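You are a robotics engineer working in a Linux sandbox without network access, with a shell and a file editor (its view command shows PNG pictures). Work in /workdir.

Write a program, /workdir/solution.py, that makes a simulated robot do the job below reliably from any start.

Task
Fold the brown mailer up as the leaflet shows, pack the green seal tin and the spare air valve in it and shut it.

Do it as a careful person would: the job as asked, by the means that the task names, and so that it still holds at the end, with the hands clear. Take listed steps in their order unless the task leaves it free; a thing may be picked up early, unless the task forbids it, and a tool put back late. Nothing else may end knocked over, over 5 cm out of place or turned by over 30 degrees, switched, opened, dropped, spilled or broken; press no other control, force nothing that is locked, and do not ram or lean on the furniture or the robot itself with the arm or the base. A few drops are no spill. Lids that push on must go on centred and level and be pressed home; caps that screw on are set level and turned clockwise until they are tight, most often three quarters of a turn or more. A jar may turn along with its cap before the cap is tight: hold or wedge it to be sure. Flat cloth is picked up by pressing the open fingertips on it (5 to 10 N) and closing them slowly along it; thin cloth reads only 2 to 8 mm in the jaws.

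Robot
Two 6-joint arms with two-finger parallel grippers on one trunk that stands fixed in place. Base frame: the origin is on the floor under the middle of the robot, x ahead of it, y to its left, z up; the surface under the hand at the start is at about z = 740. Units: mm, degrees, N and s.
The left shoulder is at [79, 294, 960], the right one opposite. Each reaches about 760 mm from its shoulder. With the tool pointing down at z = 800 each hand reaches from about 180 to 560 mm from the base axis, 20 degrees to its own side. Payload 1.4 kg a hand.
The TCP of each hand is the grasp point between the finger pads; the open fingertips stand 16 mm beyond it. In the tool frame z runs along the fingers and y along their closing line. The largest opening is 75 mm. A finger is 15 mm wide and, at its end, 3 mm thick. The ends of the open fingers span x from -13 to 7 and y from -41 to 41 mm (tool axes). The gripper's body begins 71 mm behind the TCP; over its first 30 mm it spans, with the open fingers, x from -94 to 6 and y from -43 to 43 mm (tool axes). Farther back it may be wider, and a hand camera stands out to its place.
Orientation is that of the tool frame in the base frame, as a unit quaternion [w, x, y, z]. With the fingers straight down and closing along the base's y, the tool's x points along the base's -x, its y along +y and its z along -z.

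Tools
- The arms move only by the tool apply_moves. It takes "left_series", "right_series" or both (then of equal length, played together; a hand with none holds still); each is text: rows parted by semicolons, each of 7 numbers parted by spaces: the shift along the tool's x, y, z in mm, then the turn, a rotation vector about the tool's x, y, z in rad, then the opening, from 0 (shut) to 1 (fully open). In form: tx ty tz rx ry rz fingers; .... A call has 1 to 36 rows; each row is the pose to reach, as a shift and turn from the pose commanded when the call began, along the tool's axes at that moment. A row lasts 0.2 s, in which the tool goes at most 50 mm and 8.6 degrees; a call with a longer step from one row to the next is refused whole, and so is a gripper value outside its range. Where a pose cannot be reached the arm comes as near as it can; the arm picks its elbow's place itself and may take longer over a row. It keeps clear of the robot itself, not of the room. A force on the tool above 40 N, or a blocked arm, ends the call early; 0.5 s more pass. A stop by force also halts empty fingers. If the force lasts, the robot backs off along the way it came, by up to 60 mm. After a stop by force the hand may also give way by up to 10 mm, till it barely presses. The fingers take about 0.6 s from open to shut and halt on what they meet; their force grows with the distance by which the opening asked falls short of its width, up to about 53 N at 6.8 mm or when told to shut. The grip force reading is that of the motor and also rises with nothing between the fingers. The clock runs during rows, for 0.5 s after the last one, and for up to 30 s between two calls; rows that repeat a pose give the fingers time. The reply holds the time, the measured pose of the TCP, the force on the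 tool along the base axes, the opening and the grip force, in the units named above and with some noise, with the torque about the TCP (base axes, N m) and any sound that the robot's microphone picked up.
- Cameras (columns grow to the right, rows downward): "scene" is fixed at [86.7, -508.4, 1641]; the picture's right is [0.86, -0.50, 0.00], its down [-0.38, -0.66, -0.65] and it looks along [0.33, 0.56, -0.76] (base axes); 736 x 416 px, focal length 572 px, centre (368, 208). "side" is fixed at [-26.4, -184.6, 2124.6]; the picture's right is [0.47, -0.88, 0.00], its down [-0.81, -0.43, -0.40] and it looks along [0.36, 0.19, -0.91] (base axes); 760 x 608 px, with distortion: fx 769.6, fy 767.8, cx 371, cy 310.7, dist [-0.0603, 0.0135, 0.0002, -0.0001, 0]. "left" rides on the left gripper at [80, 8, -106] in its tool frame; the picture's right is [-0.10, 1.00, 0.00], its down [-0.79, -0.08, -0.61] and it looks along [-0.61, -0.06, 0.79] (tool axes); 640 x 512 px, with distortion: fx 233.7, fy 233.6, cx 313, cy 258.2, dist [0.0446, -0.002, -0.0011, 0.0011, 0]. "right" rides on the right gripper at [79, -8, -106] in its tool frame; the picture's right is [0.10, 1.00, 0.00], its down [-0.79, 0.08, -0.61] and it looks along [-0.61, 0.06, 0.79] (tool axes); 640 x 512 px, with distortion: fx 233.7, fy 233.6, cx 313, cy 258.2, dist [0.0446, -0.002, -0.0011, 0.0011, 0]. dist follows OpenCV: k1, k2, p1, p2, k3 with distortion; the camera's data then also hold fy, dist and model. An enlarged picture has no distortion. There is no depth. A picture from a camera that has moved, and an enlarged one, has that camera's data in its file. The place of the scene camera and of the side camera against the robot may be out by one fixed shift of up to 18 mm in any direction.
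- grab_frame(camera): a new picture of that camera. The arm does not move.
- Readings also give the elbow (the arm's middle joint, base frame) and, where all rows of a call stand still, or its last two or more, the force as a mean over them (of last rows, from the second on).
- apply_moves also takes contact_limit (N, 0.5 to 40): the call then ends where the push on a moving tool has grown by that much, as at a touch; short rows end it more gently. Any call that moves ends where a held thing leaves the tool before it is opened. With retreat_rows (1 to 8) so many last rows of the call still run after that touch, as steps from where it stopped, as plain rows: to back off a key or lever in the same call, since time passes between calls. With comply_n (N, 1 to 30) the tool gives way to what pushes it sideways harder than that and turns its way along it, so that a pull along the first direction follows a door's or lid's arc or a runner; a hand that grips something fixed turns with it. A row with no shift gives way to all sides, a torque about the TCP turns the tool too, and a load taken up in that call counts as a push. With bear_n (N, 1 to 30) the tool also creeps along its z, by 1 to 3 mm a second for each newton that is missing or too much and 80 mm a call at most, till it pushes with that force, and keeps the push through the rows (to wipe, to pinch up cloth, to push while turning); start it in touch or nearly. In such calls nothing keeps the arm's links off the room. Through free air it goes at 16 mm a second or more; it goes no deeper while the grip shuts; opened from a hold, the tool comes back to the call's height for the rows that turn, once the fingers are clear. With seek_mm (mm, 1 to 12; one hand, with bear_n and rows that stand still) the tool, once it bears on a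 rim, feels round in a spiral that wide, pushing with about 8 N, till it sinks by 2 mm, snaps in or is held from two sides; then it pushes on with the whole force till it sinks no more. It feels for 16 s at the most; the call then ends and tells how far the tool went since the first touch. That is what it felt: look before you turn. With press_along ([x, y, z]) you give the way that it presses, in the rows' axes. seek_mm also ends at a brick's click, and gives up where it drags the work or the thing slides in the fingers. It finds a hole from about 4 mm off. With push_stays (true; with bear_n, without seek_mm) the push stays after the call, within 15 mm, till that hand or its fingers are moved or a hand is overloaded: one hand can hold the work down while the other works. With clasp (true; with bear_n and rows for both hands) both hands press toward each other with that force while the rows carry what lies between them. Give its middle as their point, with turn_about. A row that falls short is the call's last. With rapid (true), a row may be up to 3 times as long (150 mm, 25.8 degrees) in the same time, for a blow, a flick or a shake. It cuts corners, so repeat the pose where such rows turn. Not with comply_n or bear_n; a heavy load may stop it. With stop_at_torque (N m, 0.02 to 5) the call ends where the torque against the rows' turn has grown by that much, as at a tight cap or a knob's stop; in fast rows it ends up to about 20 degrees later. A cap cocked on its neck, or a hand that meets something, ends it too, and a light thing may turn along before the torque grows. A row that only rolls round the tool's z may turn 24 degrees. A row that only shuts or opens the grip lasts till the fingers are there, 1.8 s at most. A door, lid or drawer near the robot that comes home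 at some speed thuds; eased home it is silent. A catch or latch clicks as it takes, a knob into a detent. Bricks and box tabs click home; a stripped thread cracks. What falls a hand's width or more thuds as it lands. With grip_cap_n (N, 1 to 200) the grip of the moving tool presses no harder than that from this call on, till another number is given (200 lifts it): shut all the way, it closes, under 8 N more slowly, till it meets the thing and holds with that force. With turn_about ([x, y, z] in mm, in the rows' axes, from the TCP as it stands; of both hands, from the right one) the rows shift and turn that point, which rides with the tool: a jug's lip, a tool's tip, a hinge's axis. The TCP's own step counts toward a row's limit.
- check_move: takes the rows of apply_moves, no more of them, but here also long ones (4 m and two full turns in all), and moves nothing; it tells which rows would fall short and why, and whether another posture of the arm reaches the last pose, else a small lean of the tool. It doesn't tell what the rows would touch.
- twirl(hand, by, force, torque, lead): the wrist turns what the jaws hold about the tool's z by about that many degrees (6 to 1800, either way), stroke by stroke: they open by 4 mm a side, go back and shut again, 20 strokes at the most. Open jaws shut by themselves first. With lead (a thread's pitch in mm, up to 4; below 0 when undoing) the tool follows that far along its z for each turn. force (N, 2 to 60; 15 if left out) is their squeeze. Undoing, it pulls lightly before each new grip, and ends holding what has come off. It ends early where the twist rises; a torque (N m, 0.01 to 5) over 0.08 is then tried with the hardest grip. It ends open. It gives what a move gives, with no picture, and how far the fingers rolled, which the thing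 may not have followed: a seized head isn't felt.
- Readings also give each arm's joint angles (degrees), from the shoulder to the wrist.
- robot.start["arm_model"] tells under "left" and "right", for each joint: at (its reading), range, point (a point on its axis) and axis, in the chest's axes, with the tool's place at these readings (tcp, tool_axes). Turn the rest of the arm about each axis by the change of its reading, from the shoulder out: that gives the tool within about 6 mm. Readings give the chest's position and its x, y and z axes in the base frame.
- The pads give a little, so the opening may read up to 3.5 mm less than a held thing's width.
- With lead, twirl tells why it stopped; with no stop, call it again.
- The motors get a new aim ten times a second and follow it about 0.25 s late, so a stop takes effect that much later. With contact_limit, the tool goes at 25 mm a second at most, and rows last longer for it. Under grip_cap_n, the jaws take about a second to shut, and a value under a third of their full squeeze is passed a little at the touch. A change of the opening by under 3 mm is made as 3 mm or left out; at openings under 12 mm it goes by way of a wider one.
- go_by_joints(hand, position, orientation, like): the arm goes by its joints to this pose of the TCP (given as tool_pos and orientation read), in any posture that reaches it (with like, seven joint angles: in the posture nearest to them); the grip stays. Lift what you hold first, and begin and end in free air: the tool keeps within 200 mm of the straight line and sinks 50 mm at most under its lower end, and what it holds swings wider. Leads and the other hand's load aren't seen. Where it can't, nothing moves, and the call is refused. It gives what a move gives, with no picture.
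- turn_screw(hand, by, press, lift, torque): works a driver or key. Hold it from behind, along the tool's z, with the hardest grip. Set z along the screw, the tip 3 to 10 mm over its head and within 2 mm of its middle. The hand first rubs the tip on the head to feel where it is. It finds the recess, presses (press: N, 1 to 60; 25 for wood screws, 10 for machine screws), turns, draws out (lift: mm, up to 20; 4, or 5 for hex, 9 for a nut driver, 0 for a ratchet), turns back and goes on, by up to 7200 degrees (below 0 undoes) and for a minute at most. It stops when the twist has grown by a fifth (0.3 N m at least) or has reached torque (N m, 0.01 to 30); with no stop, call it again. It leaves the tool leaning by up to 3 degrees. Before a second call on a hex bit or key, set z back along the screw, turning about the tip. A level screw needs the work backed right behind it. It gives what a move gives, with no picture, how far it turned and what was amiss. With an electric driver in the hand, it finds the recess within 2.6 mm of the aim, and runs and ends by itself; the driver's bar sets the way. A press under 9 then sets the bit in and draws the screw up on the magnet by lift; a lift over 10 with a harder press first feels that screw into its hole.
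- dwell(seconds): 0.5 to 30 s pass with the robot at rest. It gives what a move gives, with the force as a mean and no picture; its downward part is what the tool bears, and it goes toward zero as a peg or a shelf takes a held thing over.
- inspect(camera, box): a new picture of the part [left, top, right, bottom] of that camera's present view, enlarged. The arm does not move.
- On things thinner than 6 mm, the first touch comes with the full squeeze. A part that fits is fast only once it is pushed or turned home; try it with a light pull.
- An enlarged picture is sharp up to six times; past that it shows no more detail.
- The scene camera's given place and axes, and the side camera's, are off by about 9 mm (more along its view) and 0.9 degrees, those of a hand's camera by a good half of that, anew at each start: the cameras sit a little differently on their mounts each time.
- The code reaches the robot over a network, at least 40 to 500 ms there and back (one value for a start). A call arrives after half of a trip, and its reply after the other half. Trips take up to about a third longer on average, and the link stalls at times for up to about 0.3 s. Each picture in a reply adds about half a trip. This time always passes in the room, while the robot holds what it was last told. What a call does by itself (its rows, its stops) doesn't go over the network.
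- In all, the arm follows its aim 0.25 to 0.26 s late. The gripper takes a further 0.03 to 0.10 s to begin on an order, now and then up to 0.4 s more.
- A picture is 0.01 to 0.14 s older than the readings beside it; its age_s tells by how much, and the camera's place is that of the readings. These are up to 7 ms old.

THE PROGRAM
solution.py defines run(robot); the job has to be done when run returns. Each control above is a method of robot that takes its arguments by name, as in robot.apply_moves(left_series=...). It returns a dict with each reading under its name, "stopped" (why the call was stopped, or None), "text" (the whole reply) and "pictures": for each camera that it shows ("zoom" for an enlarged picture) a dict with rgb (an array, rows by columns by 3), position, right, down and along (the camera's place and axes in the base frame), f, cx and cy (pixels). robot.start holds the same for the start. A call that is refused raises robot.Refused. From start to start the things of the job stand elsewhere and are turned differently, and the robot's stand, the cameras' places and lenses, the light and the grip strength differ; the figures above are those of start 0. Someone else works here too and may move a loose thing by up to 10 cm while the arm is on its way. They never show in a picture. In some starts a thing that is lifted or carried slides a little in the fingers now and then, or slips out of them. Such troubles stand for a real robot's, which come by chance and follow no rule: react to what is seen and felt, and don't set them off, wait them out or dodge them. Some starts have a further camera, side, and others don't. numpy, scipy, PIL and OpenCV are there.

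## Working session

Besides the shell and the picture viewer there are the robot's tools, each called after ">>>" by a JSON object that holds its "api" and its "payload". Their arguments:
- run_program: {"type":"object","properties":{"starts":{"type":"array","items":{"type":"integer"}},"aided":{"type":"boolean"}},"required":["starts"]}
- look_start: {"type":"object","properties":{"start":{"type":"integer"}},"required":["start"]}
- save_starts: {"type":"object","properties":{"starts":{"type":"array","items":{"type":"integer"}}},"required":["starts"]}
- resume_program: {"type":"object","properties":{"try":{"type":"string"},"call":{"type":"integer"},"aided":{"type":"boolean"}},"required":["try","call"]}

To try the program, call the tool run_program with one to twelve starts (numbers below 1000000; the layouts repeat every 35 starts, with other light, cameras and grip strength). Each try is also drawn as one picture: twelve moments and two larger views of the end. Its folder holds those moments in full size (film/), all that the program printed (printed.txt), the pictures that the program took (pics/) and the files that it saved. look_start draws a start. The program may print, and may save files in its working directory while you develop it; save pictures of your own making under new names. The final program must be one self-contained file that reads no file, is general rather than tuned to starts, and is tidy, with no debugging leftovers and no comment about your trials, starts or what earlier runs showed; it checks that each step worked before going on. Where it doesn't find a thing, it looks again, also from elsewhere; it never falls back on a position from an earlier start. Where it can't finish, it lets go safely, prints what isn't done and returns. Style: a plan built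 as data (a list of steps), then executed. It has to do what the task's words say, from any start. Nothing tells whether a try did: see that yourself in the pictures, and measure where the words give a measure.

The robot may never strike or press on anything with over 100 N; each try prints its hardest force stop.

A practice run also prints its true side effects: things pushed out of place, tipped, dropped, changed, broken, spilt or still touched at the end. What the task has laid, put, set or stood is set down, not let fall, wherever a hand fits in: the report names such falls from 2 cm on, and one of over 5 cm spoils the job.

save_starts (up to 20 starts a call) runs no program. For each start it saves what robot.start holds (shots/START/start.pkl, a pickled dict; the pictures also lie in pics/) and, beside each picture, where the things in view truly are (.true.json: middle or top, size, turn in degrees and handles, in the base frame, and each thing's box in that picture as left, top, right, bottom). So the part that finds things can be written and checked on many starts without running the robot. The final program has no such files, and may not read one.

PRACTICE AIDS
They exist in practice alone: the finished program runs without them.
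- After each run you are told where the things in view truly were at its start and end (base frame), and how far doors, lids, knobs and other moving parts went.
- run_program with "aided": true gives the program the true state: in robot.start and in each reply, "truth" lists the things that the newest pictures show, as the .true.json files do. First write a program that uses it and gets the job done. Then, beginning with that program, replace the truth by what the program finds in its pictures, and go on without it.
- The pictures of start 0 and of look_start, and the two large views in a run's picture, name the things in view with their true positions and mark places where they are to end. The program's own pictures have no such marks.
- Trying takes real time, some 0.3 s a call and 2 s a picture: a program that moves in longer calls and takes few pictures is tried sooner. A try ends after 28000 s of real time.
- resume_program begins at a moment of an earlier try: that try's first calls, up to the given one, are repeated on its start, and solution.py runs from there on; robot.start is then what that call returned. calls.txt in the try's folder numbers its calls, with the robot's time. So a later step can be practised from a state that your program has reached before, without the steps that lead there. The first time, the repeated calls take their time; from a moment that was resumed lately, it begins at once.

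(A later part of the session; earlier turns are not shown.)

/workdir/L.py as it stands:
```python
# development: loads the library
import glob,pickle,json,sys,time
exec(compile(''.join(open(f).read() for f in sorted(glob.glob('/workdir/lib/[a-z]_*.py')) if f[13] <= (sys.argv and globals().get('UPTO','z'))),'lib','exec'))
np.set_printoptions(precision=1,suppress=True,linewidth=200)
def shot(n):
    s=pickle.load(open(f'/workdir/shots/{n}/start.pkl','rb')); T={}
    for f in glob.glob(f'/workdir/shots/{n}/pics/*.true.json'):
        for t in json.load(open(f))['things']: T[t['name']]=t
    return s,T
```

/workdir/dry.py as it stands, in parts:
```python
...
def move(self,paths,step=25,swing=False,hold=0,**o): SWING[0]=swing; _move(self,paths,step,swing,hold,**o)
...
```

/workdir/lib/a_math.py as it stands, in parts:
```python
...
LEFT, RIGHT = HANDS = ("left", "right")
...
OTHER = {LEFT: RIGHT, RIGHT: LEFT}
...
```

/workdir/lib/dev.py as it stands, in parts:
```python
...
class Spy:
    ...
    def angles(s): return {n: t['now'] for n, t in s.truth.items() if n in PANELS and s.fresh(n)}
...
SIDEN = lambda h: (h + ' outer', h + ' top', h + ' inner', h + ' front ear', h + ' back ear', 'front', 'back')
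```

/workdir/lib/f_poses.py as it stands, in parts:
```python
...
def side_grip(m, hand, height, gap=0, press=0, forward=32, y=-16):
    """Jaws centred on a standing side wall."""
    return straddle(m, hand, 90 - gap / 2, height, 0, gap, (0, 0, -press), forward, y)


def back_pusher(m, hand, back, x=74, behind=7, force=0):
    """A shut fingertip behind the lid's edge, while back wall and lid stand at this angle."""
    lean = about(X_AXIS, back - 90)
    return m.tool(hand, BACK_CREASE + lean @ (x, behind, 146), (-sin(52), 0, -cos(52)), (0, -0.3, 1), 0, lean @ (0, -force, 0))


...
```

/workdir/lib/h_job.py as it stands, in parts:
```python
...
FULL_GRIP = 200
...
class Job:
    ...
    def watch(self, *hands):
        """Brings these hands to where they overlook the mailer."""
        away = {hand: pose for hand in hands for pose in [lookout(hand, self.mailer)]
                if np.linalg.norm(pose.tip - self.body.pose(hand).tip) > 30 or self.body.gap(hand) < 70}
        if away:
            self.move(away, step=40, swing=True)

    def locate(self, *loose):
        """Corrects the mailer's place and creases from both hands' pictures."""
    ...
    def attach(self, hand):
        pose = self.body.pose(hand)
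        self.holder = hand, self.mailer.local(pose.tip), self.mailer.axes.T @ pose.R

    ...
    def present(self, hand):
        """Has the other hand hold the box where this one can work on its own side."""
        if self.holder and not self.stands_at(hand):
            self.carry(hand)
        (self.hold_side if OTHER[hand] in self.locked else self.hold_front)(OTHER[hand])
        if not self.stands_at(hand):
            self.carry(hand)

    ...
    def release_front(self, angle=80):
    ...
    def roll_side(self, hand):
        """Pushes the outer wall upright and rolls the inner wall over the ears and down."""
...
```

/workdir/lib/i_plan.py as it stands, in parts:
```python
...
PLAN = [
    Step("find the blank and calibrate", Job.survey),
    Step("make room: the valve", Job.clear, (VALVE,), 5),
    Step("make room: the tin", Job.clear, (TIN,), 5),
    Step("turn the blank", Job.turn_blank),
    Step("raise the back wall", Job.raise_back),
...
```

```bash
cd /workdir; cat lib/d_mailer.py lib/e_eyes.py lib/dev.py x/tr.py mk.py
```

```text
# ---------------------------------------------------------------- the mailer
# Its frame: origin on the table under the middle of the base, x to its right, y toward the lid.

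BOARD = 3.0
BACK_CREASE, FRONT_CREASE, LID_CREASE = vec(0, 51.5, 1.5), vec(0, -51.5, 1.5), vec(0, 51.5, 62.5)
BLANK_MIDDLE, BLANK_RADIUS = vec(0, 35, 0), 240.0
CAMERA_SPREAD = vec(0.8, 0.8, 0.8, 0.25, 0.25, 0.25)


def blank_panels():
    """Name -> (parent, point on the crease, axis of folding up, outline in the flat blank)."""
    def both(half):
        return half + [(-x, y) for x, y in half[::-1]]

    panels = {
        "base": (None, (0, 51.5), (-1, 0), both([(93.3, -51.5), (93.3, 51.5)])),
        "front": ("base", (0, -51.5), (-1, 0), both([(4, -103), (9, -107), (10.7, -112.8), (91, -112.8), (91, -51.5)])),
        "back": ("base", (0, 51.5), (1, 0), both([(91, 51.5), (91, 113.4)])),
        "lid": ("back", (0, 112.5), (1, 0), both([(83, 112.5), (83, 213.6)])),
        "flap": ("lid", (0, 212), (1, 0), both([(77.8, 212), (77.8, 249), (75.3, 258.6), (67.8, 265.8), (58, 268.4)])),
    }
    ear = [(90, 55.2), (134.5, 55.2), (138, 58.7), (138, 95.2), (113.6, 109.3), (90, 110.8)]
    wing = [(82, 116.5), (91.5, 117.6), (101, 120.7), (110, 127.4), (121, 139.3), (134.6, 158.8), (134.6, 188.5), (82, 207.3)]
    for hand, s in SIDE.items():
        for name, parent, hinge, outline in (
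                ("front ear", "front", 90, [(x, -y) for x, y in ear]),
                ("back ear", "back", 90, ear),
                ("wing", "lid", 82, wing),
                ("outer", "base", 93.3, [(93.3, -53.2), (155, -53.2), (155, 53.2), (93.3, 53.2)]),
                ("top", hand + " outer", 154.4, [(154.4, -48.8), (161.1, -48.8), (161.1, 48.8), (154.4, 48.8)]),
                ("inner", hand + " top", 161.1, [(161.1, -48.6), (221, -46.1), (221, 46.1), (161.1, 48.6)])):
            panels[f"{hand} {name}"] = parent, (s * hinge, 0), (0, -s), [(s * x, y) for x, y in outline]
    return panels


def panel_rim(outline, step=5.0):
    """Rows of point and tangent round both faces of a panel."""
    corners = np.c_[vec(*outline), np.zeros(len(outline))]
    rows = [np.r_[a + f * (b - a), unit(b - a)] for a, b in zip(corners, np.roll(corners, -1, 0))
            for f in np.linspace(0, 1, max(1, int(np.linalg.norm(b - a) / step)), endpoint=False)]
    return np.array([rows + vec(0, 0, z, 0, 0, 0) for z in (-BOARD / 2, BOARD / 2)])


PANELS = blank_panels()
RIMS = {name: panel_rim(panel[3]) for name, panel in PANELS.items()}


class Mailer:
    """Where the mailer lies and how far each crease is folded. While tipped, it lies on its back wall."""

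    def __init__(self, place, angles=None, tipped=False):
        self.place, self.tipped = vec(*place), tipped
        self.angles = {**dict.fromkeys(PANELS, 0.0), **(angles or {})}

    def changed(self, values, names=()):
        return Mailer(values[:3], {**self.angles, **dict(zip(names, values[3:]))}, self.tipped)

    @property
    def axes(self):
        return about(UP, self.place[2])

    def point(self, local):
        return vec(*self.place[:2], TABLE) + self.axes @ local

    def local(self, point):
        return (point - self.point((0, 0, 0))) @ self.axes

    def tool(self, hand, point, along, camera, gap=None, push=(0, 0, 0), of=TIP):
        """A tool pose from the fingertip's place, the fingers' direction and the camera's side; mirrored for the left."""
        mirror = vec(SIDE[hand], 1, 1)
        axes = self.axes @ frame(mirror * along, mirror * camera)
        return Pose(self.point(mirror * point), axes, gap, of, self.axes @ (mirror * push))

    def rims(self):
        """For each panel, the points and tangents round its faces in the base frame."""
        frames, rims = {None: (self.axes, self.point((0, 0, BOARD / 2)))}, []
        angles = {**self.angles, "base": self.angles["back"] * self.tipped}
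        for name, (parent, hinge, axis, _) in PANELS.items():
            (R, p), hinge, fold = frames[parent], vec(*hinge, 0), about((*axis, 0), angles[name])
            R, p = frames[name] = R @ fold, p + R @ (hinge - fold @ hinge)
            rims.append(np.concatenate([p + RIMS[name][..., :3] @ R.T, RIMS[name][..., 3:] @ R.T], -1))
        return rims

    def outline(self):
        rows = np.concatenate([rim.reshape(-1, 6) for rim in self.rims()])
        return rows[:, :3], rows[:, 3:]

    def silhouette(self, shape, project):
        mask, rims = np.zeros(shape, np.uint8), self.rims()
        pixels = np.int32(np.round(8 * project(np.concatenate([rim.reshape(-1, 6)[:, :3] for rim in rims]))))
        for faces in np.split(pixels, np.cumsum([2 * rim.shape[1] for rim in rims])[:-1]):
            cv2.fillConvexPoly(mask, cv2.convexHull(faces), 1, shift=3)
        return mask

    def agreement(self, views):
        return sum(float((view.evidence * self.silhouette(view.card.shape, view.project)).sum()) for view in views)


def match_blank(evidence, yaws):
    """The flat blank that best explains a map of the table, and which share of it is seen."""
    half, best = int((BLANK_RADIUS + 90) / CELL), (-np.inf, None)
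    padded = np.pad(np.float32(evidence), half)
    for yaw in yaws:
        inside = Mailer((0, 0, yaw)).silhouette((2 * half + 1,) * 2, lambda points: points[:, :2] / CELL + half)
        template = np.float32(2.0 * inside - cv2.dilate(inside, np.ones((21, 21))))
        _, score, _, (column, row) = cv2.minMaxLoc(cv2.matchTemplate(padded, template, cv2.TM_CCORR))
        if score / inside.sum() > best[0]:
            best = score / inside.sum(), Mailer((MAP_X[column], MAP_Y[row], wrap(yaw)))
    return best[1], best[0]


def find_edges(view, mailer, place, reach):
    """Which outline points lie on the silhouette, with their outward normals and where the picture has them."""
    uv, normals = view.normals(*mailer.outline(), place)
    mask = mailer.silhouette(view.card.shape, lambda points: view.project(points, place))
    index, uv, normals = np.tile(np.arange(len(uv)), 2), np.r_[uv, uv], np.r_[normals, -normals]
    free = (sample(mask, uv + 1.8 * normals) < 0.1) & (sample(mask, uv + 5 * normals) < 0.1)
    index, uv, normals = index[free], uv[free], normals[free]
    offsets = np.arange(-reach - 3, reach + 3.1, 0.5)
    spots = uv[:, None] + normals[:, None] * offsets[:, None]
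    warmth, tint, light = (sample(image, spots) for image in (view.warmth, view.tint, view.light))
    background = (tint[:, 12:] < -0.06) | ((tint[:, 12:] < 0.05) & (light[:, 12:] > 110))
    contrast = (warmth[:, 5:-7] - warmth[:, 7:-5]) * (tint[:, 2:-10] > 0.07) * background
    shift, found = peaks(contrast * np.exp(-(offsets[6:-6] / reach) ** 2 / 2), offsets[6:-6], 4)
    return index[found], normals[found], (uv + normals * shift[:, None])[found]


def fit_camera(view, mailer):
    """The camera's true place against the mailer, with its information; None where the edges don't fit."""
    change, points = np.zeros(6), mailer.outline()[0]
    for reach in (22, 13, 7, 4, 3):
        index, normals, seen = find_edges(view, mailer, displaced(view.place, change), reach)
        if len(index) < 60:
            return None

        def residuals(x):
            return ((view.project(points[index], displaced(view.place, x)) - seen) * normals).sum(1)

        change, information = refine(residuals, change, 0, vec(30, 30, 30, 10, 10, 10), reach / 6)
    return (displaced(view.place, change), information) if np.median(abs(residuals(change))) < 0.5 else None


def fit_mailer(views, guess, loose):
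    """The mailer as the pictures show it. The loose creases may be far from the guess, the others a little."""
    names = [*loose, *(name for name, angle in guess.angles.items() if angle and name not in loose)]
    x = np.r_[guess.place, [guess.angles[name] for name in names]]
    spread = np.r_[15, 15, 8, np.full(len(loose), 30), np.full(len(names) - len(loose), 4)]
    start = x.copy()
    for scale in (0.5, 0.25, 0.1):
        for i in range(3 + len(loose)):
            trials = [x + step * scale * spread[i] * np.eye(len(x))[i] for step in (0, -1, 1, -2, 2, -3, 3, -4, 4)]
            x = max(trials, key=lambda y: guess.changed(y, names).agreement(views) - 15 * np.sum(((y - start) / spread) ** 2))
    count = len(x)
    start, x = (np.r_[y, np.zeros(6 * len(views))] for y in (start, x))
    spread = np.r_[spread, np.tile(CAMERA_SPREAD, len(views))]
    for reach in (10, 6, 4, 3):
        def places(y):
            return [displaced(view.place, change) for view, change in zip(views, y[count:].reshape(-1, 6))]

        edges = [find_edges(view, guess.changed(x, names), place, reach) for view, place in zip(views, places(x))]

        def residuals(y):
            points = guess.changed(y, names).outline()[0]
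            return np.concatenate([((view.project(points[index], place) - seen) * normals).sum(1) / 3
                                   for view, place, (index, normals, seen) in zip(views, places(y), edges)])

        require(sum(len(index) for index, _, _ in edges) > 50, "the mailer is not in view")
        x, information = refine(residuals, x, start, spread, reach / 6, 2)
    mailer = guess.changed(x, names)
    masks = [mailer.silhouette(view.card.shape, lambda p: view.project(p, place)) > 0 for view, place in zip(views, places(x))]
    wrong, right = (sum(getattr(view, kind)[mask].sum() for view, mask in zip(views, masks)) for kind in ("table", "card"))
    mailer.misfit, mailer.sigma, mailer.changes = wrong / (right + 1), dict(zip(names, np.sqrt(np.diag(np.linalg.inv(information)))[3:])), x[count:].reshape(-1, 6)
    return mailer


# ---------------------------------------------------------------- the hands' cameras

class Eyes:
    """Takes pictures with the hands' cameras and calibrates the arms on the flat blank."""

    def __init__(self, body):
        self.body = body
        self.nominal = {}
        self.sightings = []

    def grab(self, camera):
        return View(self.body.robot.grab_frame(camera=camera)["pictures"][camera])

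    def look(self, hand):
        """A picture whose camera stands where the calibration puts it, with the motor angles."""
        view, arm = self.grab(hand), self.body.arms[hand]
        place, axes = view.place
        if hand not in self.nominal:
            p, R = self.body.reading(hand)
            self.nominal[hand] = R.T @ (place - p), R.T @ axes
        R = axes @ self.nominal[hand][1].T
        view.q = arm.solve(place - R @ self.nominal[hand][0], R)
        view.place = self.camera(hand, view.q)
        return view

    def camera(self, hand, q, calibration=None):
        arm = self.body.arms[hand]
        p, R = arm.true_pose(q, calibration)
        offset, axes = displaced(self.nominal[hand], arm.mount)
        return p + R @ offset, R @ axes

    def find_mount(self, hand, view):
        mount = fit_mount(view, self.nominal[hand], self.body.gap(hand))
        if mount is not None:
            self.body.arms[hand].mount = mount
            view.place = self.camera(hand, view.q)
        return mount is not None

    def sight_blank(self, hand, view, blank):
        """Adds one picture of the flat blank to the calibration, and corrects the blank's place."""
        evidence, = view.from_above(BOARD, 1.0 * view.card - view.table)
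        apparent, share = match_blank(evidence, blank.place[2] + np.arange(-14, 15, 2))
        fit = fit_camera(view, apparent) if share > 0.2 else None
        if fit is not None:
            (p, R), information = fit
            spread = np.linalg.inv(information) + np.diag(vec(0.5, 0.5, 0.5, 0.15, 0.15, 0.15) ** 2)
            weight = np.linalg.cholesky(np.linalg.inv(spread)).T
            self.sightings.append((hand, view.q, apparent.local(p), apparent.axes.T @ R, weight))
            self.calibrate(blank)

    def misses(self, x):
        """For each sighting, how far these calibrations and this place of the blank miss it, in its own spreads."""
        count, rows = len(CALIBRATION_SPREAD), []
        blank = Mailer(x[2 * count:])
        for hand, q, place, axes, weight in self.sightings:
            p, R = self.camera(hand, q, x[count * HANDS.index(hand):][:count])
            rows.append(weight @ np.r_[p - blank.point(place), np.degrees(rotvec(R @ (blank.axes @ axes).T))])
        return np.array(rows)

    def calibrate(self, blank):
        left, right = (self.body.arms[hand] for hand in HANDS)
        x = np.r_[left.calibration, right.calibration, blank.place]
        spread = 3 * np.r_[CALIBRATION_SPREAD, CALIBRATION_SPREAD, 50, 50, 20]
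        x, _ = refine(lambda y: self.misses(y).ravel() / 3, x, np.r_[0 * x[:-3], blank.place], spread, 1.0)
        left.calibration, right.calibration, blank.place = np.split(x, [len(CALIBRATION_SPREAD), len(x) - 3])
        self.miss = np.sqrt((self.misses(x) ** 2).mean(1))




# ---------------------------------------------------------------- development only
import pickle, base64, inspect, time, traceback
np.set_printoptions(precision=1, suppress=True, linewidth=200)
TN = {'front wall': 'front', 'back wall': 'back', 'tuck flap': 'flap', 'green seal tin': 'tin', 'spare air valve': 'valve'}
def short(n):
    n = n.replace('brown mailer ', '')
    return TN.get(n, n.replace(' wall top', ' top').replace(' lid wing', ' wing').replace(' wall', ''))
def abbr(n): return ''.join(w[0] for w in n.split()).upper() if ' ' in n else n
class Spy:
    """wraps the robot: counts calls, keeps the truth, says when rows fall short"""
    def __init__(s, robot, calls=0):
        s.r = robot; s.start = robot.start; s.Refused = robot.Refused; s.truth = {}; s.when = {}; s.calls = calls; s.grabs = 0; s.clock = 0; s.keep(robot.start)
    def keep(s, r):
        for t in r.get('truth') or []: s.truth[short(t['name'])] = t; s.when[short(t['name'])] = s.calls
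        s.clock = r.get('clock', s.clock)
        return r
    def __getattr__(s, name):
        def call(**kw):
            s.calls += 1; s.grabs += name == 'grab_frame'
            r = s.keep(getattr(s.r, name)(**kw))
            if r.get('stopped'): log('   STOP', caller(), r['stopped'][:110])
            if name == 'apply_moves' and 'short' in r['text']: log('   SHORT', caller(), [l for l in r['text'].split('\n') if 'short' in l][0][:160])
            for l in r.get('text', '').split('\n'):
                if 'heard' in l.lower(): log('   HEAR', caller(), l[:100])
            return r
        return call
    def fresh(s, n): return s.when.get(n, -99) >= s.calls - 2
    def angles(s): return {n: t['now'] for n, t in s.truth.items() if n in PANELS and s.fresh(n)}
    def place(s, tipped):
        if tipped:
            t = s.truth['back']; yaw = heading(t['axis']); return vec(*(vec(*t['pivot']) - 51.5 * level(yaw + 90))[:2], yaw)
        t = s.truth['brown mailer']; return vec(*t['centre'][:2], t['yaw'])
SPY = None; LOG = []; RECORDS = []
def log(*a):
    LOG.append(f'{SPY.calls:4d} {SPY.clock:4.0f} ' + ' '.join(str(x) for x in a)); open('log.txt', 'w').write('\n'.join(LOG) + '\n')
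def caller():
    f = inspect.currentframe().f_back
    while f:
        if isinstance(f.f_locals.get('self'), Job) and f.f_code.co_name not in ('locate', 'watch'): return f'{f.f_code.co_name}:{f.f_lineno}'
        f = f.f_back
_rows = Body.rows
def rows_checked(self, paths, step, swing):
    rows = _rows(self, paths, step, swing)
    for h, row in rows.items():
        Q = np.array([q for q, *_ in row]); sl = np.minimum(Q - JOINT_LOW, JOINT_HIGH - Q)
        if sl.min() < 0: log('   LIMIT', caller(), h, 'joint', sl.min(0).argmin() + 1, Q[sl.min(1).argmin()])
    return rows
Body.rows = rows_checked
_look = Eyes.look
def look_noted(self, hand):
    v = _look(self, hand); v.call, v.hand = SPY.grabs, hand; return v
Eyes.look = look_noted
_fit = fit_mailer
def fit_mailer(views, guess, loose, *more):
    rec = dict(where=caller(), views=[(v.call, v.hand, v.place, v.q) for v in views], guess=flat(guess), loose=loose, more=more, holder=JOB.holder)
    import copy; rec = copy.deepcopy(rec); RECORDS.append(rec); t0 = time.process_time()
    if SPY.truth: rec.update(place=SPY.place(guess.tipped), angles=SPY.angles(), tilt=SPY.truth['brown mailer']['tilt'], z=SPY.truth['brown mailer']['centre'][2])
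    pickle.dump(RECORDS, open('locates.pkl', 'wb'))
    try: m = _fit(views, guess, loose, *more)
    except Failed as e:
        if not (SPY.truth and CRUTCH): raise
        log('   FITFAIL', e); m = Mailer(guess.place, guess.angles, guess.tipped); m.misfit = 9
    if not SPY.truth:
        log(' loc', rec['where'], m.place, ' '.join(f'{abbr(n)}={m.angles[n]:.0f}' for n in loose), f'mis {m.misfit:.2f}'); return m
    d = m.place - rec['place']; d[2] = wrap(d[2]); A = rec['angles']
    bad = np.linalg.norm(d[:2]) > 14 or abs(d[2]) > 4 or any(abs(m.angles[n] - A[n]) > 8 for n in loose if n in A) or m.misfit > 0.12
    log(' loc', rec['where'], rec['place'].round().astype(int), 'err', d, ' '.join(f'{abbr(n)}={a:.0f}' + (f'({m.angles[n] - a:+.0f})' if n in loose or abs(m.angles[n] - a) > 8 else '') for n, a in A.items() if n in loose or abs(a) > 3),
        f'tilt {rec["tilt"]}' if rec['tilt'] > 2 and not guess.tipped else '', f'mis {m.misfit:.2f} {time.process_time() - t0:.1f}s', 'BAD' if bad else '')
    if CRUTCH:
        m.angles.update({n: a for n, a in A.items() if abs(m.angles[n] - a) > 8})
    return m
_find = Job.find
def find_noted(self, name):
    r = _find(self, name)
    if name in SPY.truth: t = SPY.truth[name]; log(' find', name, t['centre'][:2], 'err', r[0] - t['centre'][:2], f"{wrap(2 * (r[1] - t['yaw'])) / 2:.0f}" if name == VALVE else '')
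    else: log(' find', name, r[0], round(r[1]))
    return r
Job.find = find_noted
def flat(o):
    if isinstance(o, (Job, Body, Arm, Eyes, Mailer, Pose, Room)): return ('obj', type(o).__name__, {k: flat(v) for k, v in o.__dict__.items() if k not in ('robot', 'move') and not (k == 'arms' and isinstance(o, Room)) and not (k == 'body' and isinstance(o, Eyes))})
    if isinstance(o, dict): return {k: flat(v) for k, v in o.items() if k not in ('pictures', 'truth')}
    return o
def unflat(o):
    if isinstance(o, tuple) and len(o) == 3 and isinstance(o[0], str) and o[0] == 'obj':
        c = globals()[o[1]]; x = c.__new__(c); x.__dict__.update({k: unflat(v) for k, v in o[2].items()}); return x
    if isinstance(o, dict): return {k: unflat(v) for k, v in o.items()}
    return o
def checkpoint(name):
    pickle.dump((SPY.calls, flat(JOB)), open(f'ck_{name}.pkl', 'wb'))
def begin(robot):
    global SPY, JOB
    if STATE:
        calls, state = min((pickle.loads(base64.b64decode(s)) for s in STATE), key=lambda s: sum(np.abs(vec(*s[1][2]['body'][2]['reply'][h + '_tool_pos']) - robot.start[h + '_tool_pos']).sum() for h in HANDS) + abs(s[1][2]['body'][2]['reply']['clock'] - robot.start['clock'])); SPY = Spy(robot, calls); JOB = unflat(state)
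        for o, fresh in ((JOB, Job(SPY)),):
            for k, v in fresh.__dict__.items(): o.__dict__.setdefault(k, v)
            for h in HANDS:
                for k, v in fresh.body.arms[h].__dict__.items(): o.body.arms[h].__dict__.setdefault(k, v)
            for k, v in fresh.body.__dict__.items(): o.body.__dict__.setdefault(k, v)
        JOB.body.robot = SPY; JOB.eyes.body = JOB.body; JOB.move = JOB.body.move
        if JOB.room: JOB.room.arms = JOB.body.arms; JOB.stations = {n: JOB.room.station(n) for n in STATIONS}
    else:
        SPY = Spy(robot); JOB = Job(SPY)
    return JOB
TRACE = set()
_move = Body.move
def move_traced(self, paths, *a, **k):
    _move(self, paths, *a, **k); c = caller()
    if c and c.split(':')[0] in TRACE and inspect.currentframe().f_back.f_code.co_name != 'settle':
        if TRACE_PIC: SPY.grab_frame(camera=TRACE_PIC)
        st(c, *TRACE_NAMES)
Body.move = move_traced; TRACE_PIC = None; TRACE_NAMES = ()
_print = print
def print(*a):
    _print(*a); log('PRINT', *a)
def run(robot):
    job = begin(robot)
    for number, step in list(enumerate(PLAN))[FIRST:LAST]:
        checkpoint(number); log(f'== {number} {step.name}')
        try: ok = carry_out(step, job, robot.Refused)
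        except Exception: print(traceback.format_exc()[-700:]); return
        if not ok: print('NOT DONE', number, step.name); return
        if number == 0: log(' miss', job.eyes.miss, 'room', job.room.edge, job.room.corner, heading(job.room.leaflet_axes[:, 1]) - 90, [p.round().astype(int).tolist() for p in job.stations.values()], 'blank', job.mailer.place, SPY.place(False) if SPY.truth else '', job.seen, [SPY.truth.get('leaflet', {}).get(k) for k in ('centre', 'yaw')])
    checkpoint(min(LAST, len(PLAN))); print('DONE', f'{SPY.clock:.0f}s')
def st(tag, *names, pic=None):
    b, m = JOB.body, JOB.mailer
    if pic: SPY.grab_frame(camera=pic)
    F = lambda h: (vec(*b.reply[h + '_wrist_force']) @ m.axes).round().astype(int)
    log(f'   {tag}:', *[f"{h[0]} {m.local(b.pose(h).tip).round().astype(int)} F{F(h)} g{b.gap(h):.0f}" for h in HANDS], *[f"{abbr(n)}={SPY.truth[n]['now']:.0f}" for n in names if n in SPY.truth],
        *([m.local(vec(*SPY.truth['brown mailer']['centre'])).round(), f"{wrap(SPY.truth['brown mailer']['yaw'] - m.place[2]):.0f} tilt {SPY.truth['brown mailer']['tilt']}"] if pic else []))
SIDEN = lambda h: (h + ' outer', h + ' top', h + ' inner', h + ' front ear', h + ' back ear', 'front', 'back')
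TRACE={'roll_side','click_side'}; TRACE_PIC='left'; TRACE_NAMES=(*SIDEN(RIGHT)[:3],*SIDEN(LEFT)[:3],'front','back')
# usage: mk.py [final] [first=N last=N crutch=N ck=RUN,RUN name=CK extra=file]
import sys,base64,glob,pickle
o=dict(a.split('=') if '=' in a else (a,1) for a in sys.argv[1:])
src=''.join(open(f).read() for f in sorted(glob.glob('/workdir/lib/[a-z]_*.py')))
if 'final' not in o:
    src+=open('/workdir/lib/dev.py').read()
    first=o.get('first','0'); states=[]
    for ck in (o['ck'].split(',') if 'ck' in o else []):
        for f in sorted(glob.glob(f"/workdir/runs/{ck}/ck_{o.get('name',first)}.pkl") or glob.glob(f"/workdir/runs/{ck}_*/ck_{o.get('name',first)}.pkl")):
            raw=open(f,'rb').read(); states.append(base64.b64encode(raw)); print('resume',f.split('/')[-2],'call',pickle.loads(raw)[0])
    src+=f"FIRST,LAST,CRUTCH={first},{o.get('last',99)},{o.get('crutch',0)}\nSTATE={states!r}\n"
    for f in (o['extra'].split(',') if 'extra' in o else []): src+=open(f).read()
open('/workdir/solution.py','w').write(src); compile(src,'solution.py','exec')
```

```bash
cd /workdir; python3 mk.py first=5 last=13 crutch=1 ck=075_start17,075_start2,075_start4 extra=x/tr.py; cat lib/g_room.py; cat dry.py | head -80
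```

```text
resume 075_start17 call 167
resume 075_start2 call 151
resume 075_start4 call 157
# ---------------------------------------------------------------- where to work

STAND_FRONT, STAND_TOP = 150, 930
HAND_BALLS = vec((80, 0, -122, 20), (-75, 40, -65, 25), (-75, -40, -65, 25), (-15, 40, -65, 22), (-15, -40, -65, 22), (0, 0, 5, 12))
WALLS_UP = {"front": 90, "back": 60}
BOXED = {"front": 90, "back": 90, **{f"{hand} {part}": 90 for hand in HANDS for part in ("front ear", "back ear", "outer", "top", "inner")}}


def blank_poses(m):
    return {LEFT: [lifter(m, -119, 0), lifter(m, -180, 150, 10), lifter_on_arc(m, 45, 105, 55, lean=15), lifter_on_arc(m, 133, 66, 12, lean=15)],
            RIGHT: [back_pin(m, 3), back_pin(m, 130, y=150, lean=25), front_grip(m, RIGHT, 80, up=100, tipped=80), front_grip(m, RIGHT, 152, tipped=152),
                    front_grip(m, RIGHT, 138)]}


def holding_poses(m, hand):
    return [front_grip(m, hand, 90), front_grip(m, hand, 78), side_grip(m, hand, 36)]


def side_poses(m, hand):
    return [leaning(m, hand, (170, 92, 22), 48, 10, -90), leaning(m, hand, (150, 48, 30), 48, 38, 5),
            ear_pusher(m, hand, -1, 0, 12, 0, 37, 36), ear_pusher(m, hand, -1, 140, 0, 0, 37, 36), ear_pusher(m, hand, 1, 145, 21, 9, 31, 28),
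            straddle(m, hand, 250, 70, 52), straddle(m, hand, 240, 14, 52), side_raiser(m, hand, 88, 48, 40), side_grip(m, hand, 100, 30, y=-56)]


def wing_poses(m, hand):
    return [wing_pusher(m, hand, 0, 90, 20), wing_pusher(m, hand, 0), wing_pusher(m, hand, 160), lid_grip(m, hand, 0, -8, 55, 35),
            lid_grip(m, hand, 0, 50, 100, 45), packer(m, hand, 30, -30, 92), packer(m, hand, 30, -11, 11)]


# Name -> (the place wished for, the least distance from the table's edge, the mailer's shape, the hands' farthest poses).
STATIONS = {
    "blank": ((410, -45, 183), 85, {}, blank_poses),
    LEFT: ((415, -130, -89), 80, WALLS_UP, lambda m: {LEFT: side_poses(m, LEFT), RIGHT: holding_poses(m, RIGHT)}),
    RIGHT: ((415, -5, -90), 80, WALLS_UP,
            lambda m: {RIGHT: side_poses(m, RIGHT) + [back_pusher(m, RIGHT, 66, x, 25) for x in (74, 150)], LEFT: holding_poses(m, LEFT)[:2]}),
    "wings": ((415, -5, -89), 80, BOXED, lambda m: {hand: wing_poses(m, hand) for hand in HANDS}),
    "flap": ((435, -35, -108), 80, BOXED,
             lambda m: {RIGHT: [lid_grip(m, RIGHT, 80, 24, 30, 30), roof_grip(m, RIGHT, 0, 46, 44, above=25)]}),
}


class Room:
    """What the arms have to mind: the table's edge, the leaflet, the robot's stand and their own limits."""

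    def __init__(self, arms, edge, corner, facing):
        self.arms, self.edge, self.corner = arms, edge, corner
        self.leaflet_axes = about(UP, facing) @ about((0, 1, 0), LEAFLET_LEAN)

    def leaflet_gap(self, points):
        depth, along, up = ((points - self.corner) @ self.leaflet_axes).T
        return np.linalg.norm([np.minimum(depth, 0), np.minimum(along, 0), np.maximum(up - LEAFLET_HEIGHT, 0)], axis=0) - np.maximum(
            np.minimum(depth, along), 0)

    def clearance(self, hand, pose):
        """Millimetres that the hand and wrist have to spare at this pose; a degree in a joint counts for 2.5."""
        arm = self.arms[hand]
        q = arm.solve(pose.p, pose.R)
        (_, _, forearm, wrist), _ = arm.chain(q)
        housing = wrist - 60 * (level(q[0]) * cos(q[1:4].sum()) - UP * sin(q[1:4].sum()))
        balls = np.r_[pose.p + HAND_BALLS[:, :3] @ pose.R.T, [wrist, housing, forearm]]
        radii = np.r_[HAND_BALLS[:, 3], 30, 35, 42]
        stand = np.maximum(balls[:, 0] - STAND_FRONT, balls[:, 2] - STAND_TOP) + 10
        joints = 2.5 * min((q - JOINT_LOW).min(), (JOINT_HIGH - q).min())
        stretch = 2 * (UPPER_ARM + FOREARM) * (1 - cos((q[2] - ELBOW_BEND) / 2))
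        return min(joints, stretch, (np.minimum(self.leaflet_gap(balls), stand) - radii).min())

    def spare(self, name, place):
        """The clearances of the mailer and the hands when it stands here for the work of this station."""
        _, inset, angles, poses = STATIONS[name]
        m = Mailer(place, angles)
        hands = [self.clearance(hand, pose) for hand, each in poses(m).items() for pose in each]
        return vec(*hands, self.leaflet_gap(m.outline()[0]).min() + 10, 40 + 2 * (place[0] - self.edge - inset))

    def station(self, name):
        """The place nearest to the wished one that leaves enough to spare."""
        wish = vec(*STATIONS[name][0])

        def shortfalls(place):
            return np.r_[np.maximum(40 - self.spare(name, place), 0), (place - wish) * (0.15, 0.08, 0.5)]

        starts = [wish + (x, y, yaw) for x in (0, -45) for y in (0, -110, 45) for yaw in (0, 6)]
        start = min(starts, key=lambda place: np.linalg.norm(shortfalls(place)))
        return least_squares(shortfalls, start, x_scale=(20, 20, 4), max_nfev=12).x


# development: plays the plan kinematically and reports tight clearances.  usage: dry.py first last layouts...
exec(open('/workdir/L.py').read())
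import inspect
from clear import cloud, cKDTree
import os; ONLY=os.environ.get('ONLY','').split()
first,last=int(sys.argv[1]),int(sys.argv[2])
SRC=''.join(open(f).read() for f in sorted(glob.glob('/workdir/lib/[a-z]_*.py'))).split('\n')
def require(c,t): pass
def panel_cloud(name):
    o=np.array(PANELS[name][3],np.float32); g=np.stack(np.meshgrid(np.arange(o[:,0].min(),o[:,0].max()+.1,3),np.arange(o[:,1].min(),o[:,1].max()+.1,3)),-1).reshape(-1,2)
    g=g[[cv2.pointPolygonTest(o,(float(a),float(b)),False)>=0 for a,b in g]]; g=np.r_[g,o,RIMS[name][0,:,:2]]
    return np.c_[g,np.zeros(len(g))]
TREE={n:cKDTree(panel_cloud(n)) for n in PANELS}
def frames(m):
    F={None:(m.axes,m.point((0,0,1.5)))}; angles={**m.angles,'base':m.angles['back']*m.tipped}
    for name,(parent,hinge,axis,_) in PANELS.items():
        (R,p),hinge,fold=F[parent],vec(*hinge,0),about((*axis,0),angles[name]); F[name]=R@fold,p+R@(hinge-fold@hinge)
    return F
def panel_gap(P,only=None):
    best=(1e9,None,0)
    for name,(R,p) in frames(J.mailer).items():
        if name is None or (only and name not in only): continue
        d=TREE[name].query((P-p)@R,distance_upper_bound=30)[0]-1.5; i=d.argmin()
        if d[i]<best[0]: best=(d[i],name,i)
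    return best
def leaf_gap(P): return Room(None,0,*ROOMS[n][1:]).leaflet_gap(P).min()
def setreply(b,h):
    arm=b.arms[h]; p,R=arm.forward(arm.aim); x,y,z,w=Rotation.from_matrix(R).as_quat()
    b.reply[h+'_tool_pos']=p; b.reply[h+'_orientation']=[w,x,y,z]; b.reply[h+'_finger_gap']=75*arm.opening; b.reply['stopped']=None
def flatcloud(arm,q,opening):
    c=cloud(arm,*arm.true_pose(q),5*round(15*opening)); return np.concatenate(list(c.values())),np.concatenate([[k]*len(v) for k,v in c.items()])
def where():
    return [f for f in inspect.stack() if isinstance(f.frame.f_locals.get('self'),Job) and f.filename=='lib']
def play(self,sent,options):
    n=len(next(iter(sent.values()))); worst={}; M=J.mailer; fr=where(); fn=fr[0].function
    def note(k,v,lim,txt):
        if v<lim and v<worst.get(k,(1e9,))[0]: worst[k]=(v,txt)
    still={h:flatcloud(a,a.aim,a.opening) for h,a in self.arms.items() if h not in sent}
    for i in sorted(set(range(n-1,-1,-2))):
        C=dict(still)
        for h,row in sent.items():
            _,op,q,lead,push=row[i]; C[h]=P,K=flatcloud(self.arms[h],q,op)
            sl=np.minimum(q-JOINT_LOW,JOINT_HIGH-q); note(h[0]+'J',sl.min(),3,f'J{sl.argmin()+1} row {i}/{n}')
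            m=K!='finger'; j=P[m,2].argmin(); note(h[0]+'table',P[m,2][j]-TABLE,12,K[m][j]); note(h[0]+'tipz',P[~m,2].min()-TABLE,-3,'')
            low=(P[:,2]<930)&(K!='fore')
            if low.any(): note(h[0]+'trunk',P[low,0].min()-150,15,'')
            note(h[0]+'leaf',leaf_gap(P),25,'')
            if M is not None and J.holder and J.holder[0]==h and not J.locked and i==n-1 and fn not in ("carry","crease_side"):
                d,name,j=panel_gap(P,(h+" outer",h+" inner")); note(h[0]+"flap",d,10,f"{K[j]}-{name}")
            if M is None or (J.holder and J.holder[0]==h) or fn in ('carry',): continue
            if SWING[0]:
                d,name,j=panel_gap(P); note(h[0]+'swing',d,12,f'{K[j]}-{name} row {i}/{n}')
            elif i==n-1:
                d,name,j=panel_gap(P[m]); note(h[0]+'panel',d,6,f'{K[m][j]}-{name}')
            if M.angles['back']>45 and M.angles['lid']<10 and not M.tipped and fn not in ('hold_lid','fold_wing','fold_flap','tuck_flap'):
                d,name,j=panel_gap(P,('lid','flap','left wing','right wing')); note(h[0]+'lid',d,8,f'{K[j]}-{name} row {i}/{n}')
        d,j=cKDTree(C['left'][0]).query(C['right'][0],distance_upper_bound=60); k=d.argmin()
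        if d[k]<60: note('hands',d[k],25,f"{C['left'][1][j[k]]}-{C['right'][1][k]} row {i}/{n}")
    for h,row in sent.items():
        arm=self.arms[h]; arm.command,arm.opening,arm.aim,arm.lead,arm.push=row[-1]; setreply(self,h)
    ROWS[0]+=n+3; L=fr[0].frame.f_locals
    if fn=='stroke_blank' and '35) for' in SRC[fr[0].lineno-1] and not SWING[0]:
        mid=L['middle']+.9*L['shift']; M.place[2]=wrap(M.place[2]+.85*L['angle']*(len(sent)==2)); M.place[:2]=(mid-M.axes@BLANK_MIDDLE)[:2]
    if fn=='pry_front_edge': M.angles['back']=5
    if fn=='click_side' and 'press' in L: self.clicks+=1
    if ONLY: worst={k:v for k,v in worst.items() if any(o in k for o in ONLY)}
    if worst: print('  ',STEP[0],'<'.join(f'{f.function}:{f.lineno}' for f in fr[:2]),'; '.join(f'{k} {v:.0f} {t}' for k,(v,t) in worst.items()))
Body.play=play; _move=Body.move; SWING=[0]; STEP=[0]
def move(self,paths,step=25,swing=False,hold=0,**o): SWING[0]=swing; _move(self,paths,step,swing,hold,**o)
Body.move=move
def jump(self,h,pose):
    arm=self.arms[h]; arm.aim=arm.motors(pose.p,pose.R); setreply(self,h); self.resync(h)
Body.jump=jump; Body.wait=lambda s,t: ROWS.__setitem__(0,ROWS[0]+5*t)
class V:
    card=table=0
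    def from_above(s,*a): return [0]
Eyes.look=Eyes.grab=lambda s,h:V(); Eyes.find_mount=Eyes.sight_blank=lambda *a:True; Eyes.miss=[]
def locate(self,*loose):
    self.follow()
    if self.holder: self.attach(self.holder[0])
```

>>> {"api": "resume_program", "payload": {"try": "075_start17", "call": 167, "aided": true}}

```text
start 17: the program ran to its end; ended at 598 s after 156 calls; force stops 0; side effects: none; picture: runs/084_start17/film.png
truly, at the start (base frame, mm): brown mailer middle [478.0, 32.0, 741.0], turned -171.0 degrees; green seal tin middle [373.0, 213.0, 748.0], turned -3.0 degrees; brown mailer inside top [479.0, 28.0, 743.0], turned -171.0 degrees; spare air valve middle [382.0, -257.0, 749.0], turned 108.0 degrees; brown mailer right front ear middle [355.0, 95.0, 741.0], turned to -0.0 degrees (shut 90.0, open 0.0); brown mailer right lid wing middle [400.0, -144.0, 741.0], turned to 0.0 degrees (shut 90.0, open 0.0); brown mailer right back ear middle [379.0, -64.0, 741.0], turned to 0.0 degrees (shut 90.0, open 0.0); brown mailer front wall middle [466.0, 113.0, 741.0], turned to 0.0 degrees (shut 90.0, open 0.0); brown mailer right inner wall middle [290.0, 3.0, 741.0], turned to -0.0 degrees (shut 90.0, open 0.0); brown mailer right wall top middle [322.0, 8.0, 741.0], turned to -0.0 degrees (shut 90.0, open 0.0); brown mailer right outer wall middle [356.0, 13.0, 741.0], turned to -0.0 degrees (shut 90.0, open 0.0); brown mailer lid middle [503.0, -128.0, 741.0], turned to -0.0 degrees (shut 90.0, open 0.0); brown mailer back wall middle [491.0, -49.0, 741.0], turned to -0.0 degrees (shut 90.0, open 0.0); brown mailer tuck flap middle [515.0, -204.0, 741.0], turned to -0.0 degrees (shut 90.0, open 0.0); brown mailer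 left front ear middle [577.0, 129.0, 741.0], turned to -0.0 degrees (shut 90.0, open 0.0); brown mailer left outer wall middle [601.0, 51.0, 741.0], turned to -0.0 degrees (shut 90.0, open 0.0)
truly, at the end (base frame, mm): brown mailer middle [412.0, -12.0, 741.0], turned -91.0 degrees; green seal tin middle [393.0, 300.0, 748.0], turned -5.0 degrees; brown mailer inside top [416.0, -12.0, 743.0], turned -91.0 degrees; spare air valve middle [378.0, -429.0, 749.0], turned 178.0 degrees; brown mailer left front ear middle [380.0, 82.0, 774.0], turned to 81.6 degrees (shut 90.0, open 0.0); brown mailer front wall middle [356.0, -11.0, 771.0], turned to 81.5 degrees (shut 90.0, open 0.0); brown mailer left outer wall middle [414.0, 108.0, 757.0], turned to 30.9 degrees (shut 90.0, open 0.0); brown mailer left wall top middle [414.0, 137.0, 775.0], turned to 1.2 degrees (shut 90.0, open 0.0); brown mailer left back ear middle [448.0, 83.0, 774.0], turned to 77.8 degrees (shut 90.0, open 0.0); brown mailer left lid wing middle [484.0, 92.0, 851.0], turned to 0.5 degrees (shut 90.0, open 0.0); brown mailer left inner wall middle [414.0, 165.0, 793.0], turned to 1.2 degrees (shut 90.0, open 0.0); brown mailer right wall top middle [411.0, -143.0, 793.0], turned to 37.3 degrees (shut 90.0, open 0.0); brown mailer right inner wall middle [411.0, -115.0, 806.0], turned to 71.8 degrees (shut 90.0, open 0.0); brown mailer lid middle [483.0, -12.0, 851.0], turned to 1.2 degrees (shut 90.0, open 0.0); brown mailer right lid wing middle [482.0, -117.0, 851.0], turned to 0.2 degrees (shut 90.0, open 0.0); brown mailer back wall middle [469.0, -12.0, 772.0], turned to 79.4 degrees (shut 90.0, open 0.0)
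truly, parts that move: brown mailer right front ear turns from 90 (shut) to 0 (open) degrees: -0 at the start, -4 to 134 on the way, 79.6 at the end; brown mailer right lid wing turns from 90 (shut) to 0 (open) degrees: 0 at the start, 0 to 0.2 on the way, 0.2 at the end; brown mailer right back ear turns from 90 (shut) to 0 (open) degrees: 0 at the start, -4.5 to 132.4 on the way, 78.1 at the end; brown mailer front wall turns from 90 (shut) to 0 (open) degrees: 0 at the start, -2.9 to 137.6 on the way, 81.5 at the end; brown mailer right inner wall turns from 90 (shut) to 0 (open) degrees: -0 at the start, -0.1 to 120 on the way, 71.8 at the end; brown mailer right wall top turns from 90 (shut) to 0 (open) degrees: -0 at the start, -0.1 to 71.8 on the way, 37.3 at the end; brown mailer right outer wall turns from 90 (shut) to 0 (open) degrees: -0 at the start, -2.3 to 90.4 on the way, 51.3 at the end; brown mailer lid turns from 90 (shut) to 0 (open) degrees: -0 at the start, -1 to 11.6 on the way, 1.2 at the end
roll the right side in and lock it: the side wall's tab has not clicked
NOT DONE 11 roll the right side in and lock it
```

```bash
cd /workdir; cat runs/084_start17/log.txt | cut -c1-230
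```

```text
 167  296 == 5 raise the front wall
 169  296  loc raise_front:1417 [ 403  -46 -174] err [-2.5 -0.7  0.7] back=80(-1)  mis 0.01 0.3s 
 184  341  loc raise_front:1436 [ 407  -45 -175] err [-4.3 -0.4  1.1] front=90 back=62(-0)  mis 0.01 0.3s 
 187  347  loc carry:1079 [ 409 -129  -89] err [-0.5 -1.4  0. ] front=92 back=63  mis 0.01 0.2s 
 187  347 == 6 fold the left ears in
 199  386  loc fold_ears:1469 [ 407 -128  -88] err [-0.1 -1.1  0.1] front=92 back=68(-1) LFE=82(+14) LBE=78(+12)  mis 0.01 0.4s BAD
 199  386 == 7 crease the left side
 214  414  loc crease_side:1495 [ 419 -131  -89] err [-2.2  0.3  0.7] front=90 back=68(+0) LFE=85  mis 0.01 0.3s 
 214  414 == 8 fold the right ears in
 217  418  loc carry:1079 [419 -12 -91] err [-2.5 -0.3  0.4] front=90 back=69 LFE=85(-11)  mis 0.01 0.3s 
 223  426  loc hold_front:1106 [418 -13 -91] err [-1.1 -1.1  0.7] LFE=82 LO=39(+42) LBE=78  mis 0.03 0.3s 
 233  438  loc hold_front:1116 [417 -13 -91] err [-1.  -0.   0.9] front=90 back=69 LFE=84 LO=38 LBE=78  mis 0.00 0.3s 
 245  477  loc fold_ears:1469 [417 -13 -91] err [-1.4  0.1  1. ] RFE=77(+15) front=90 RBE=75(+3) back=69(-1) LFE=85 LO=37 LBE=78  mis 0.00 0.4s BAD
 245  477 == 9 crease the right side
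 261  506  loc crease_side:1495 [416 -11 -90] err [-1.7 -0.7  0.9] RFE=86(-10) front=91 back=69(-0) LFE=86 LO=37 LBE=78  mis 0.01 0.4s 
 261  506 == 10 stand the back wall upright
 269  529  loc erect_back:1510 [414 -12 -91] err [-1.5 -0.2  1. ] RFE=85 front=91 back=82(+1) LFE=85 LO=30 LBE=78  mis 0.00 0.4s 
 269  529 == 11 roll the right side in and lock it
 271  534    roll_side:1517: l [-40 -51  33] F[0 0 7] g2 r [251 -34 163] F[-3 -4  0] g0 RO=84 RT=1 RI=1 LO=30 LT=1 LI=1 front=91 back=82
 273  537    roll_side:1518: l [-40 -51  33] F[1 0 5] g2 r [195 -20  28] F[1 0 4] g0 RO=30 RT=1 RI=1 LO=30 LT=1 LI=1 front=91 back=82
 275  540    roll_side:1519: l [-40 -51  33] F[0 1 7] g2 r [113 -18  83] F[ 2  6 -4] g40 RO=87 RT=3 RI=2 LO=30 LT=1 LI=1 front=91 back=76
 277  544    roll_side:1520: l [-40 -51  33] F[1 1 7] g2 r [ 80 -17  51] F[ 0 -2  5] g49 RO=90 RT=58 RI=34 LO=30 LT=1 LI=1 front=91 back=77
 279  544  loc roll_side:1522 [414 -12 -91] err [-2.8 -0.2  0.9] RFE=90 RO=90 RT=58 front=91 RBE=91 RI=34 back=77 LFE=85 LO=30 LBE=78  mis 0.01 0.3s 
 281  547    roll_side:1524: l [-40 -50  33] F[0 1 7] g2 r [ 82 -16  47] F[-2  3  1] g44 RO=90 RT=68 RI=42 LO=30 LT=1 LI=1 front=91 back=77
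 283  549    roll_side:1524: l [-40 -50  33] F[0 1 7] g2 r [ 80 -15  45] F[ 0 -1  0] g36 RO=90 RT=72 RI=53 LO=30 LT=1 LI=1 front=91 back=77
 285  551    roll_side:1524: l [-40 -50  33] F[0 0 8] g2 r [ 86 -15  38] F[ 3 -5  6] g21 RO=89 RT=66 RI=92 LO=30 LT=1 LI=1 front=91 back=77
 287  553    click_side:1533: l [-40 -50  33] F[1 1 6] g2 r [ 86 -12  33] F[ 3 -6  5] g21 RO=89 RT=64 RI=98 LO=30 LT=1 LI=1 front=91 back=78
 289  555    click_side:1535: l [-40 -50  33] F[-1  1  7] g2 r [ 90 -12  32] F[ 4 -5  4] g8 RO=90 RT=62 RI=118 LO=30 LT=1 LI=1 front=91 back=78
 291  557    click_side:1536: l [-40 -50  33] F[0 0 7] g2 r [ 90 -12  32] F[ 3 -5  6] g9 RO=90 RT=61 RI=118 LO=30 LT=1 LI=1 front=91 back=79
 293  559    click_side:1539: l [-40 -50  33] F[-1  1  6] g2 r [ 92 -12  30] F[ 1 -5 24] g9 RO=90 RT=62 RI=118 LO=31 LT=1 LI=1 front=91 back=80
 295  562    click_side:1539: l [-40 -50  33] F[0 1 7] g2 r [ 92 -12  22] F[-1 -3 18] g9 RO=90 RT=63 RI=117 LO=31 LT=1 LI=1 front=91 back=80
 297  564    click_side:1545: l [-40 -51  33] F[0 0 7] g2 r [ 88 -12  33] F[-3  3 -5] g20 RO=89 RT=56 RI=109 LO=31 LT=1 LI=1 front=91 back=80
 299  566    click_side:1535: l [-40 -51  33] F[-1  1  7] g2 r [ 90 -12  33] F[-2  3 -1] g8 RO=90 RT=60 RI=120 LO=31 LT=1 LI=1 front=91 back=80
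 301  568    click_side:1536: l [-40 -51  33] F[0 0 7] g2 r [ 90 -12  33] F[ 2 -2  0] g9 RO=90 RT=60 RI=120 LO=31 LT=1 LI=1 front=91 back=80
 303  570    click_side:1539: l [-40 -50  33] F[0 1 5] g2 r [ 92 -13  30] F[ 0 -6 25] g9 RO=90 RT=61 RI=119 LO=31 LT=1 LI=1 front=91 back=80
 305  572    click_side:1539: l [-40 -50  33] F[0 0 6] g2 r [ 94 -14  23] F[ 1 -5 27] g9 RO=90 RT=64 RI=116 LO=31 LT=1 LI=1 front=91 back=80
 307  575    click_side:1545: l [-40 -51  33] F[-1  0  7] g2 r [ 88 -11  33] F[-1  1 -4] g20 RO=89 RT=56 RI=109 LO=31 LT=1 LI=1 front=91 back=80
 309  577    click_side:1535: l [-40 -51  33] F[-1  0  7] g2 r [ 90 -12  33] F[-1  3  0] g8 RO=90 RT=60 RI=120 LO=31 LT=1 LI=1 front=91 back=80
 311  579    click_side:1536: l [-40 -51  33] F[-1  0  6] g2 r [ 90 -12  33] F[-4  6  0] g8 RO=90 RT=60 RI=120 LO=31 LT=1 LI=1 front=91 back=80
 313  581    click_side:1539: l [-40 -51  33] F[-1  2  6] g2 r [ 92 -13  30] F[ 3 -7 22] g8 RO=90 RT=60 RI=119 LO=31 LT=1 LI=1 front=91 back=80
 315  583    click_side:1539: l [-40 -51  33] F[-1  1  5] g2 r [ 94 -16  24] F[ 2 -6 31] g9 RO=90 RT=61 RI=118 LO=31 LT=1 LI=1 front=91 back=80
 317  585    click_side:1545: l [-40 -51  33] F[0 0 7] g2 r [ 88 -13  33] F[-4  5 -4] g20 RO=89 RT=56 RI=109 LO=31 LT=1 LI=1 front=91 back=80
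 319  591    click_side:1546: l [-40 -51  33] F[0 0 7] g2 r [152 -14  94] F[-1  1 -4] g70 RO=51 RT=37 RI=72 LO=31 LT=1 LI=1 front=92 back=79
 319  591 PRINT roll the right side in and lock it: the side wall's tab has not clicked
 323  598 PRINT NOT DONE 11 roll the right side in and lock it
```

```bash
cd /workdir; cat > x/j1.py <<'EOF'
TRACE={'square_walls','click_side'}; TRACE_PIC='left'; TRACE_NAMES=(*SIDEN(RIGHT)[:3],'right back ear','front','back','lid')
def square_walls(self, hand):
    m, other = self.mailer, OTHER[hand]
    def grip(height, gap=0, press=0):
        return side_grip(m, hand, height, gap, press, 30, -12)
    self.move({hand: grip(28, 22)}, step=4)
    self.move({hand: grip(28, 0, 3)}, step=3, hold=3, grip_cap_n=FULL_GRIP)
    self.release_front(90)
    self.attach(hand)
    self.watch(other); self.locate("back")
    start = m.angles["back"]
    self.move({other: back_pusher(m, other, start, 150, 25)}, step=35, swing=True)
    self.move({other: back_pusher(m, other, start, behind=25)}, step=18)
    self.move({hand: grip(28, 15, 3)}, hold=2)
    for angle in np.linspace(start, 97, 4):
        self.move({other: back_pusher(m, other, angle, force=1)}, step=10)
def click_side(self, hand):
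    m, clicks = self.mailer, self.body.clicks
    def grip(height, gap=0, press=0):
        return side_grip(m, hand, height, gap, press, 30, -12)
    for squeeze in (12, 18):
        self.move({hand: grip(28)}, step=3, hold=3, grip_cap_n=FULL_GRIP)
        self.move({hand: grip(28)}, step=3, hold=3, grip_cap_n=squeeze)
        for height, press in ((26, 8), (24, 14)):
            if self.body.clicks == clicks:
                self.move({hand: grip(height, press=press)}, step=2, hold=1)
        if self.body.clicks > clicks:
            return
        self.move({hand: grip(28, 20)}, step=3, hold=2, grip_cap_n=FULL_GRIP)
def lock_side(self, hand):
    self.present(hand)
    self.roll_side(hand)
    square_walls(self, hand)
    click_side(self, hand)
PLAN[11].action = lock_side
EOF
python3 mk.py first=11 last=12 crutch=1 ck=084_start17 'name=1[01]' extra=x/j1.py
```

```text
resume 084_start17 call 261
resume 084_start17 call 269
```

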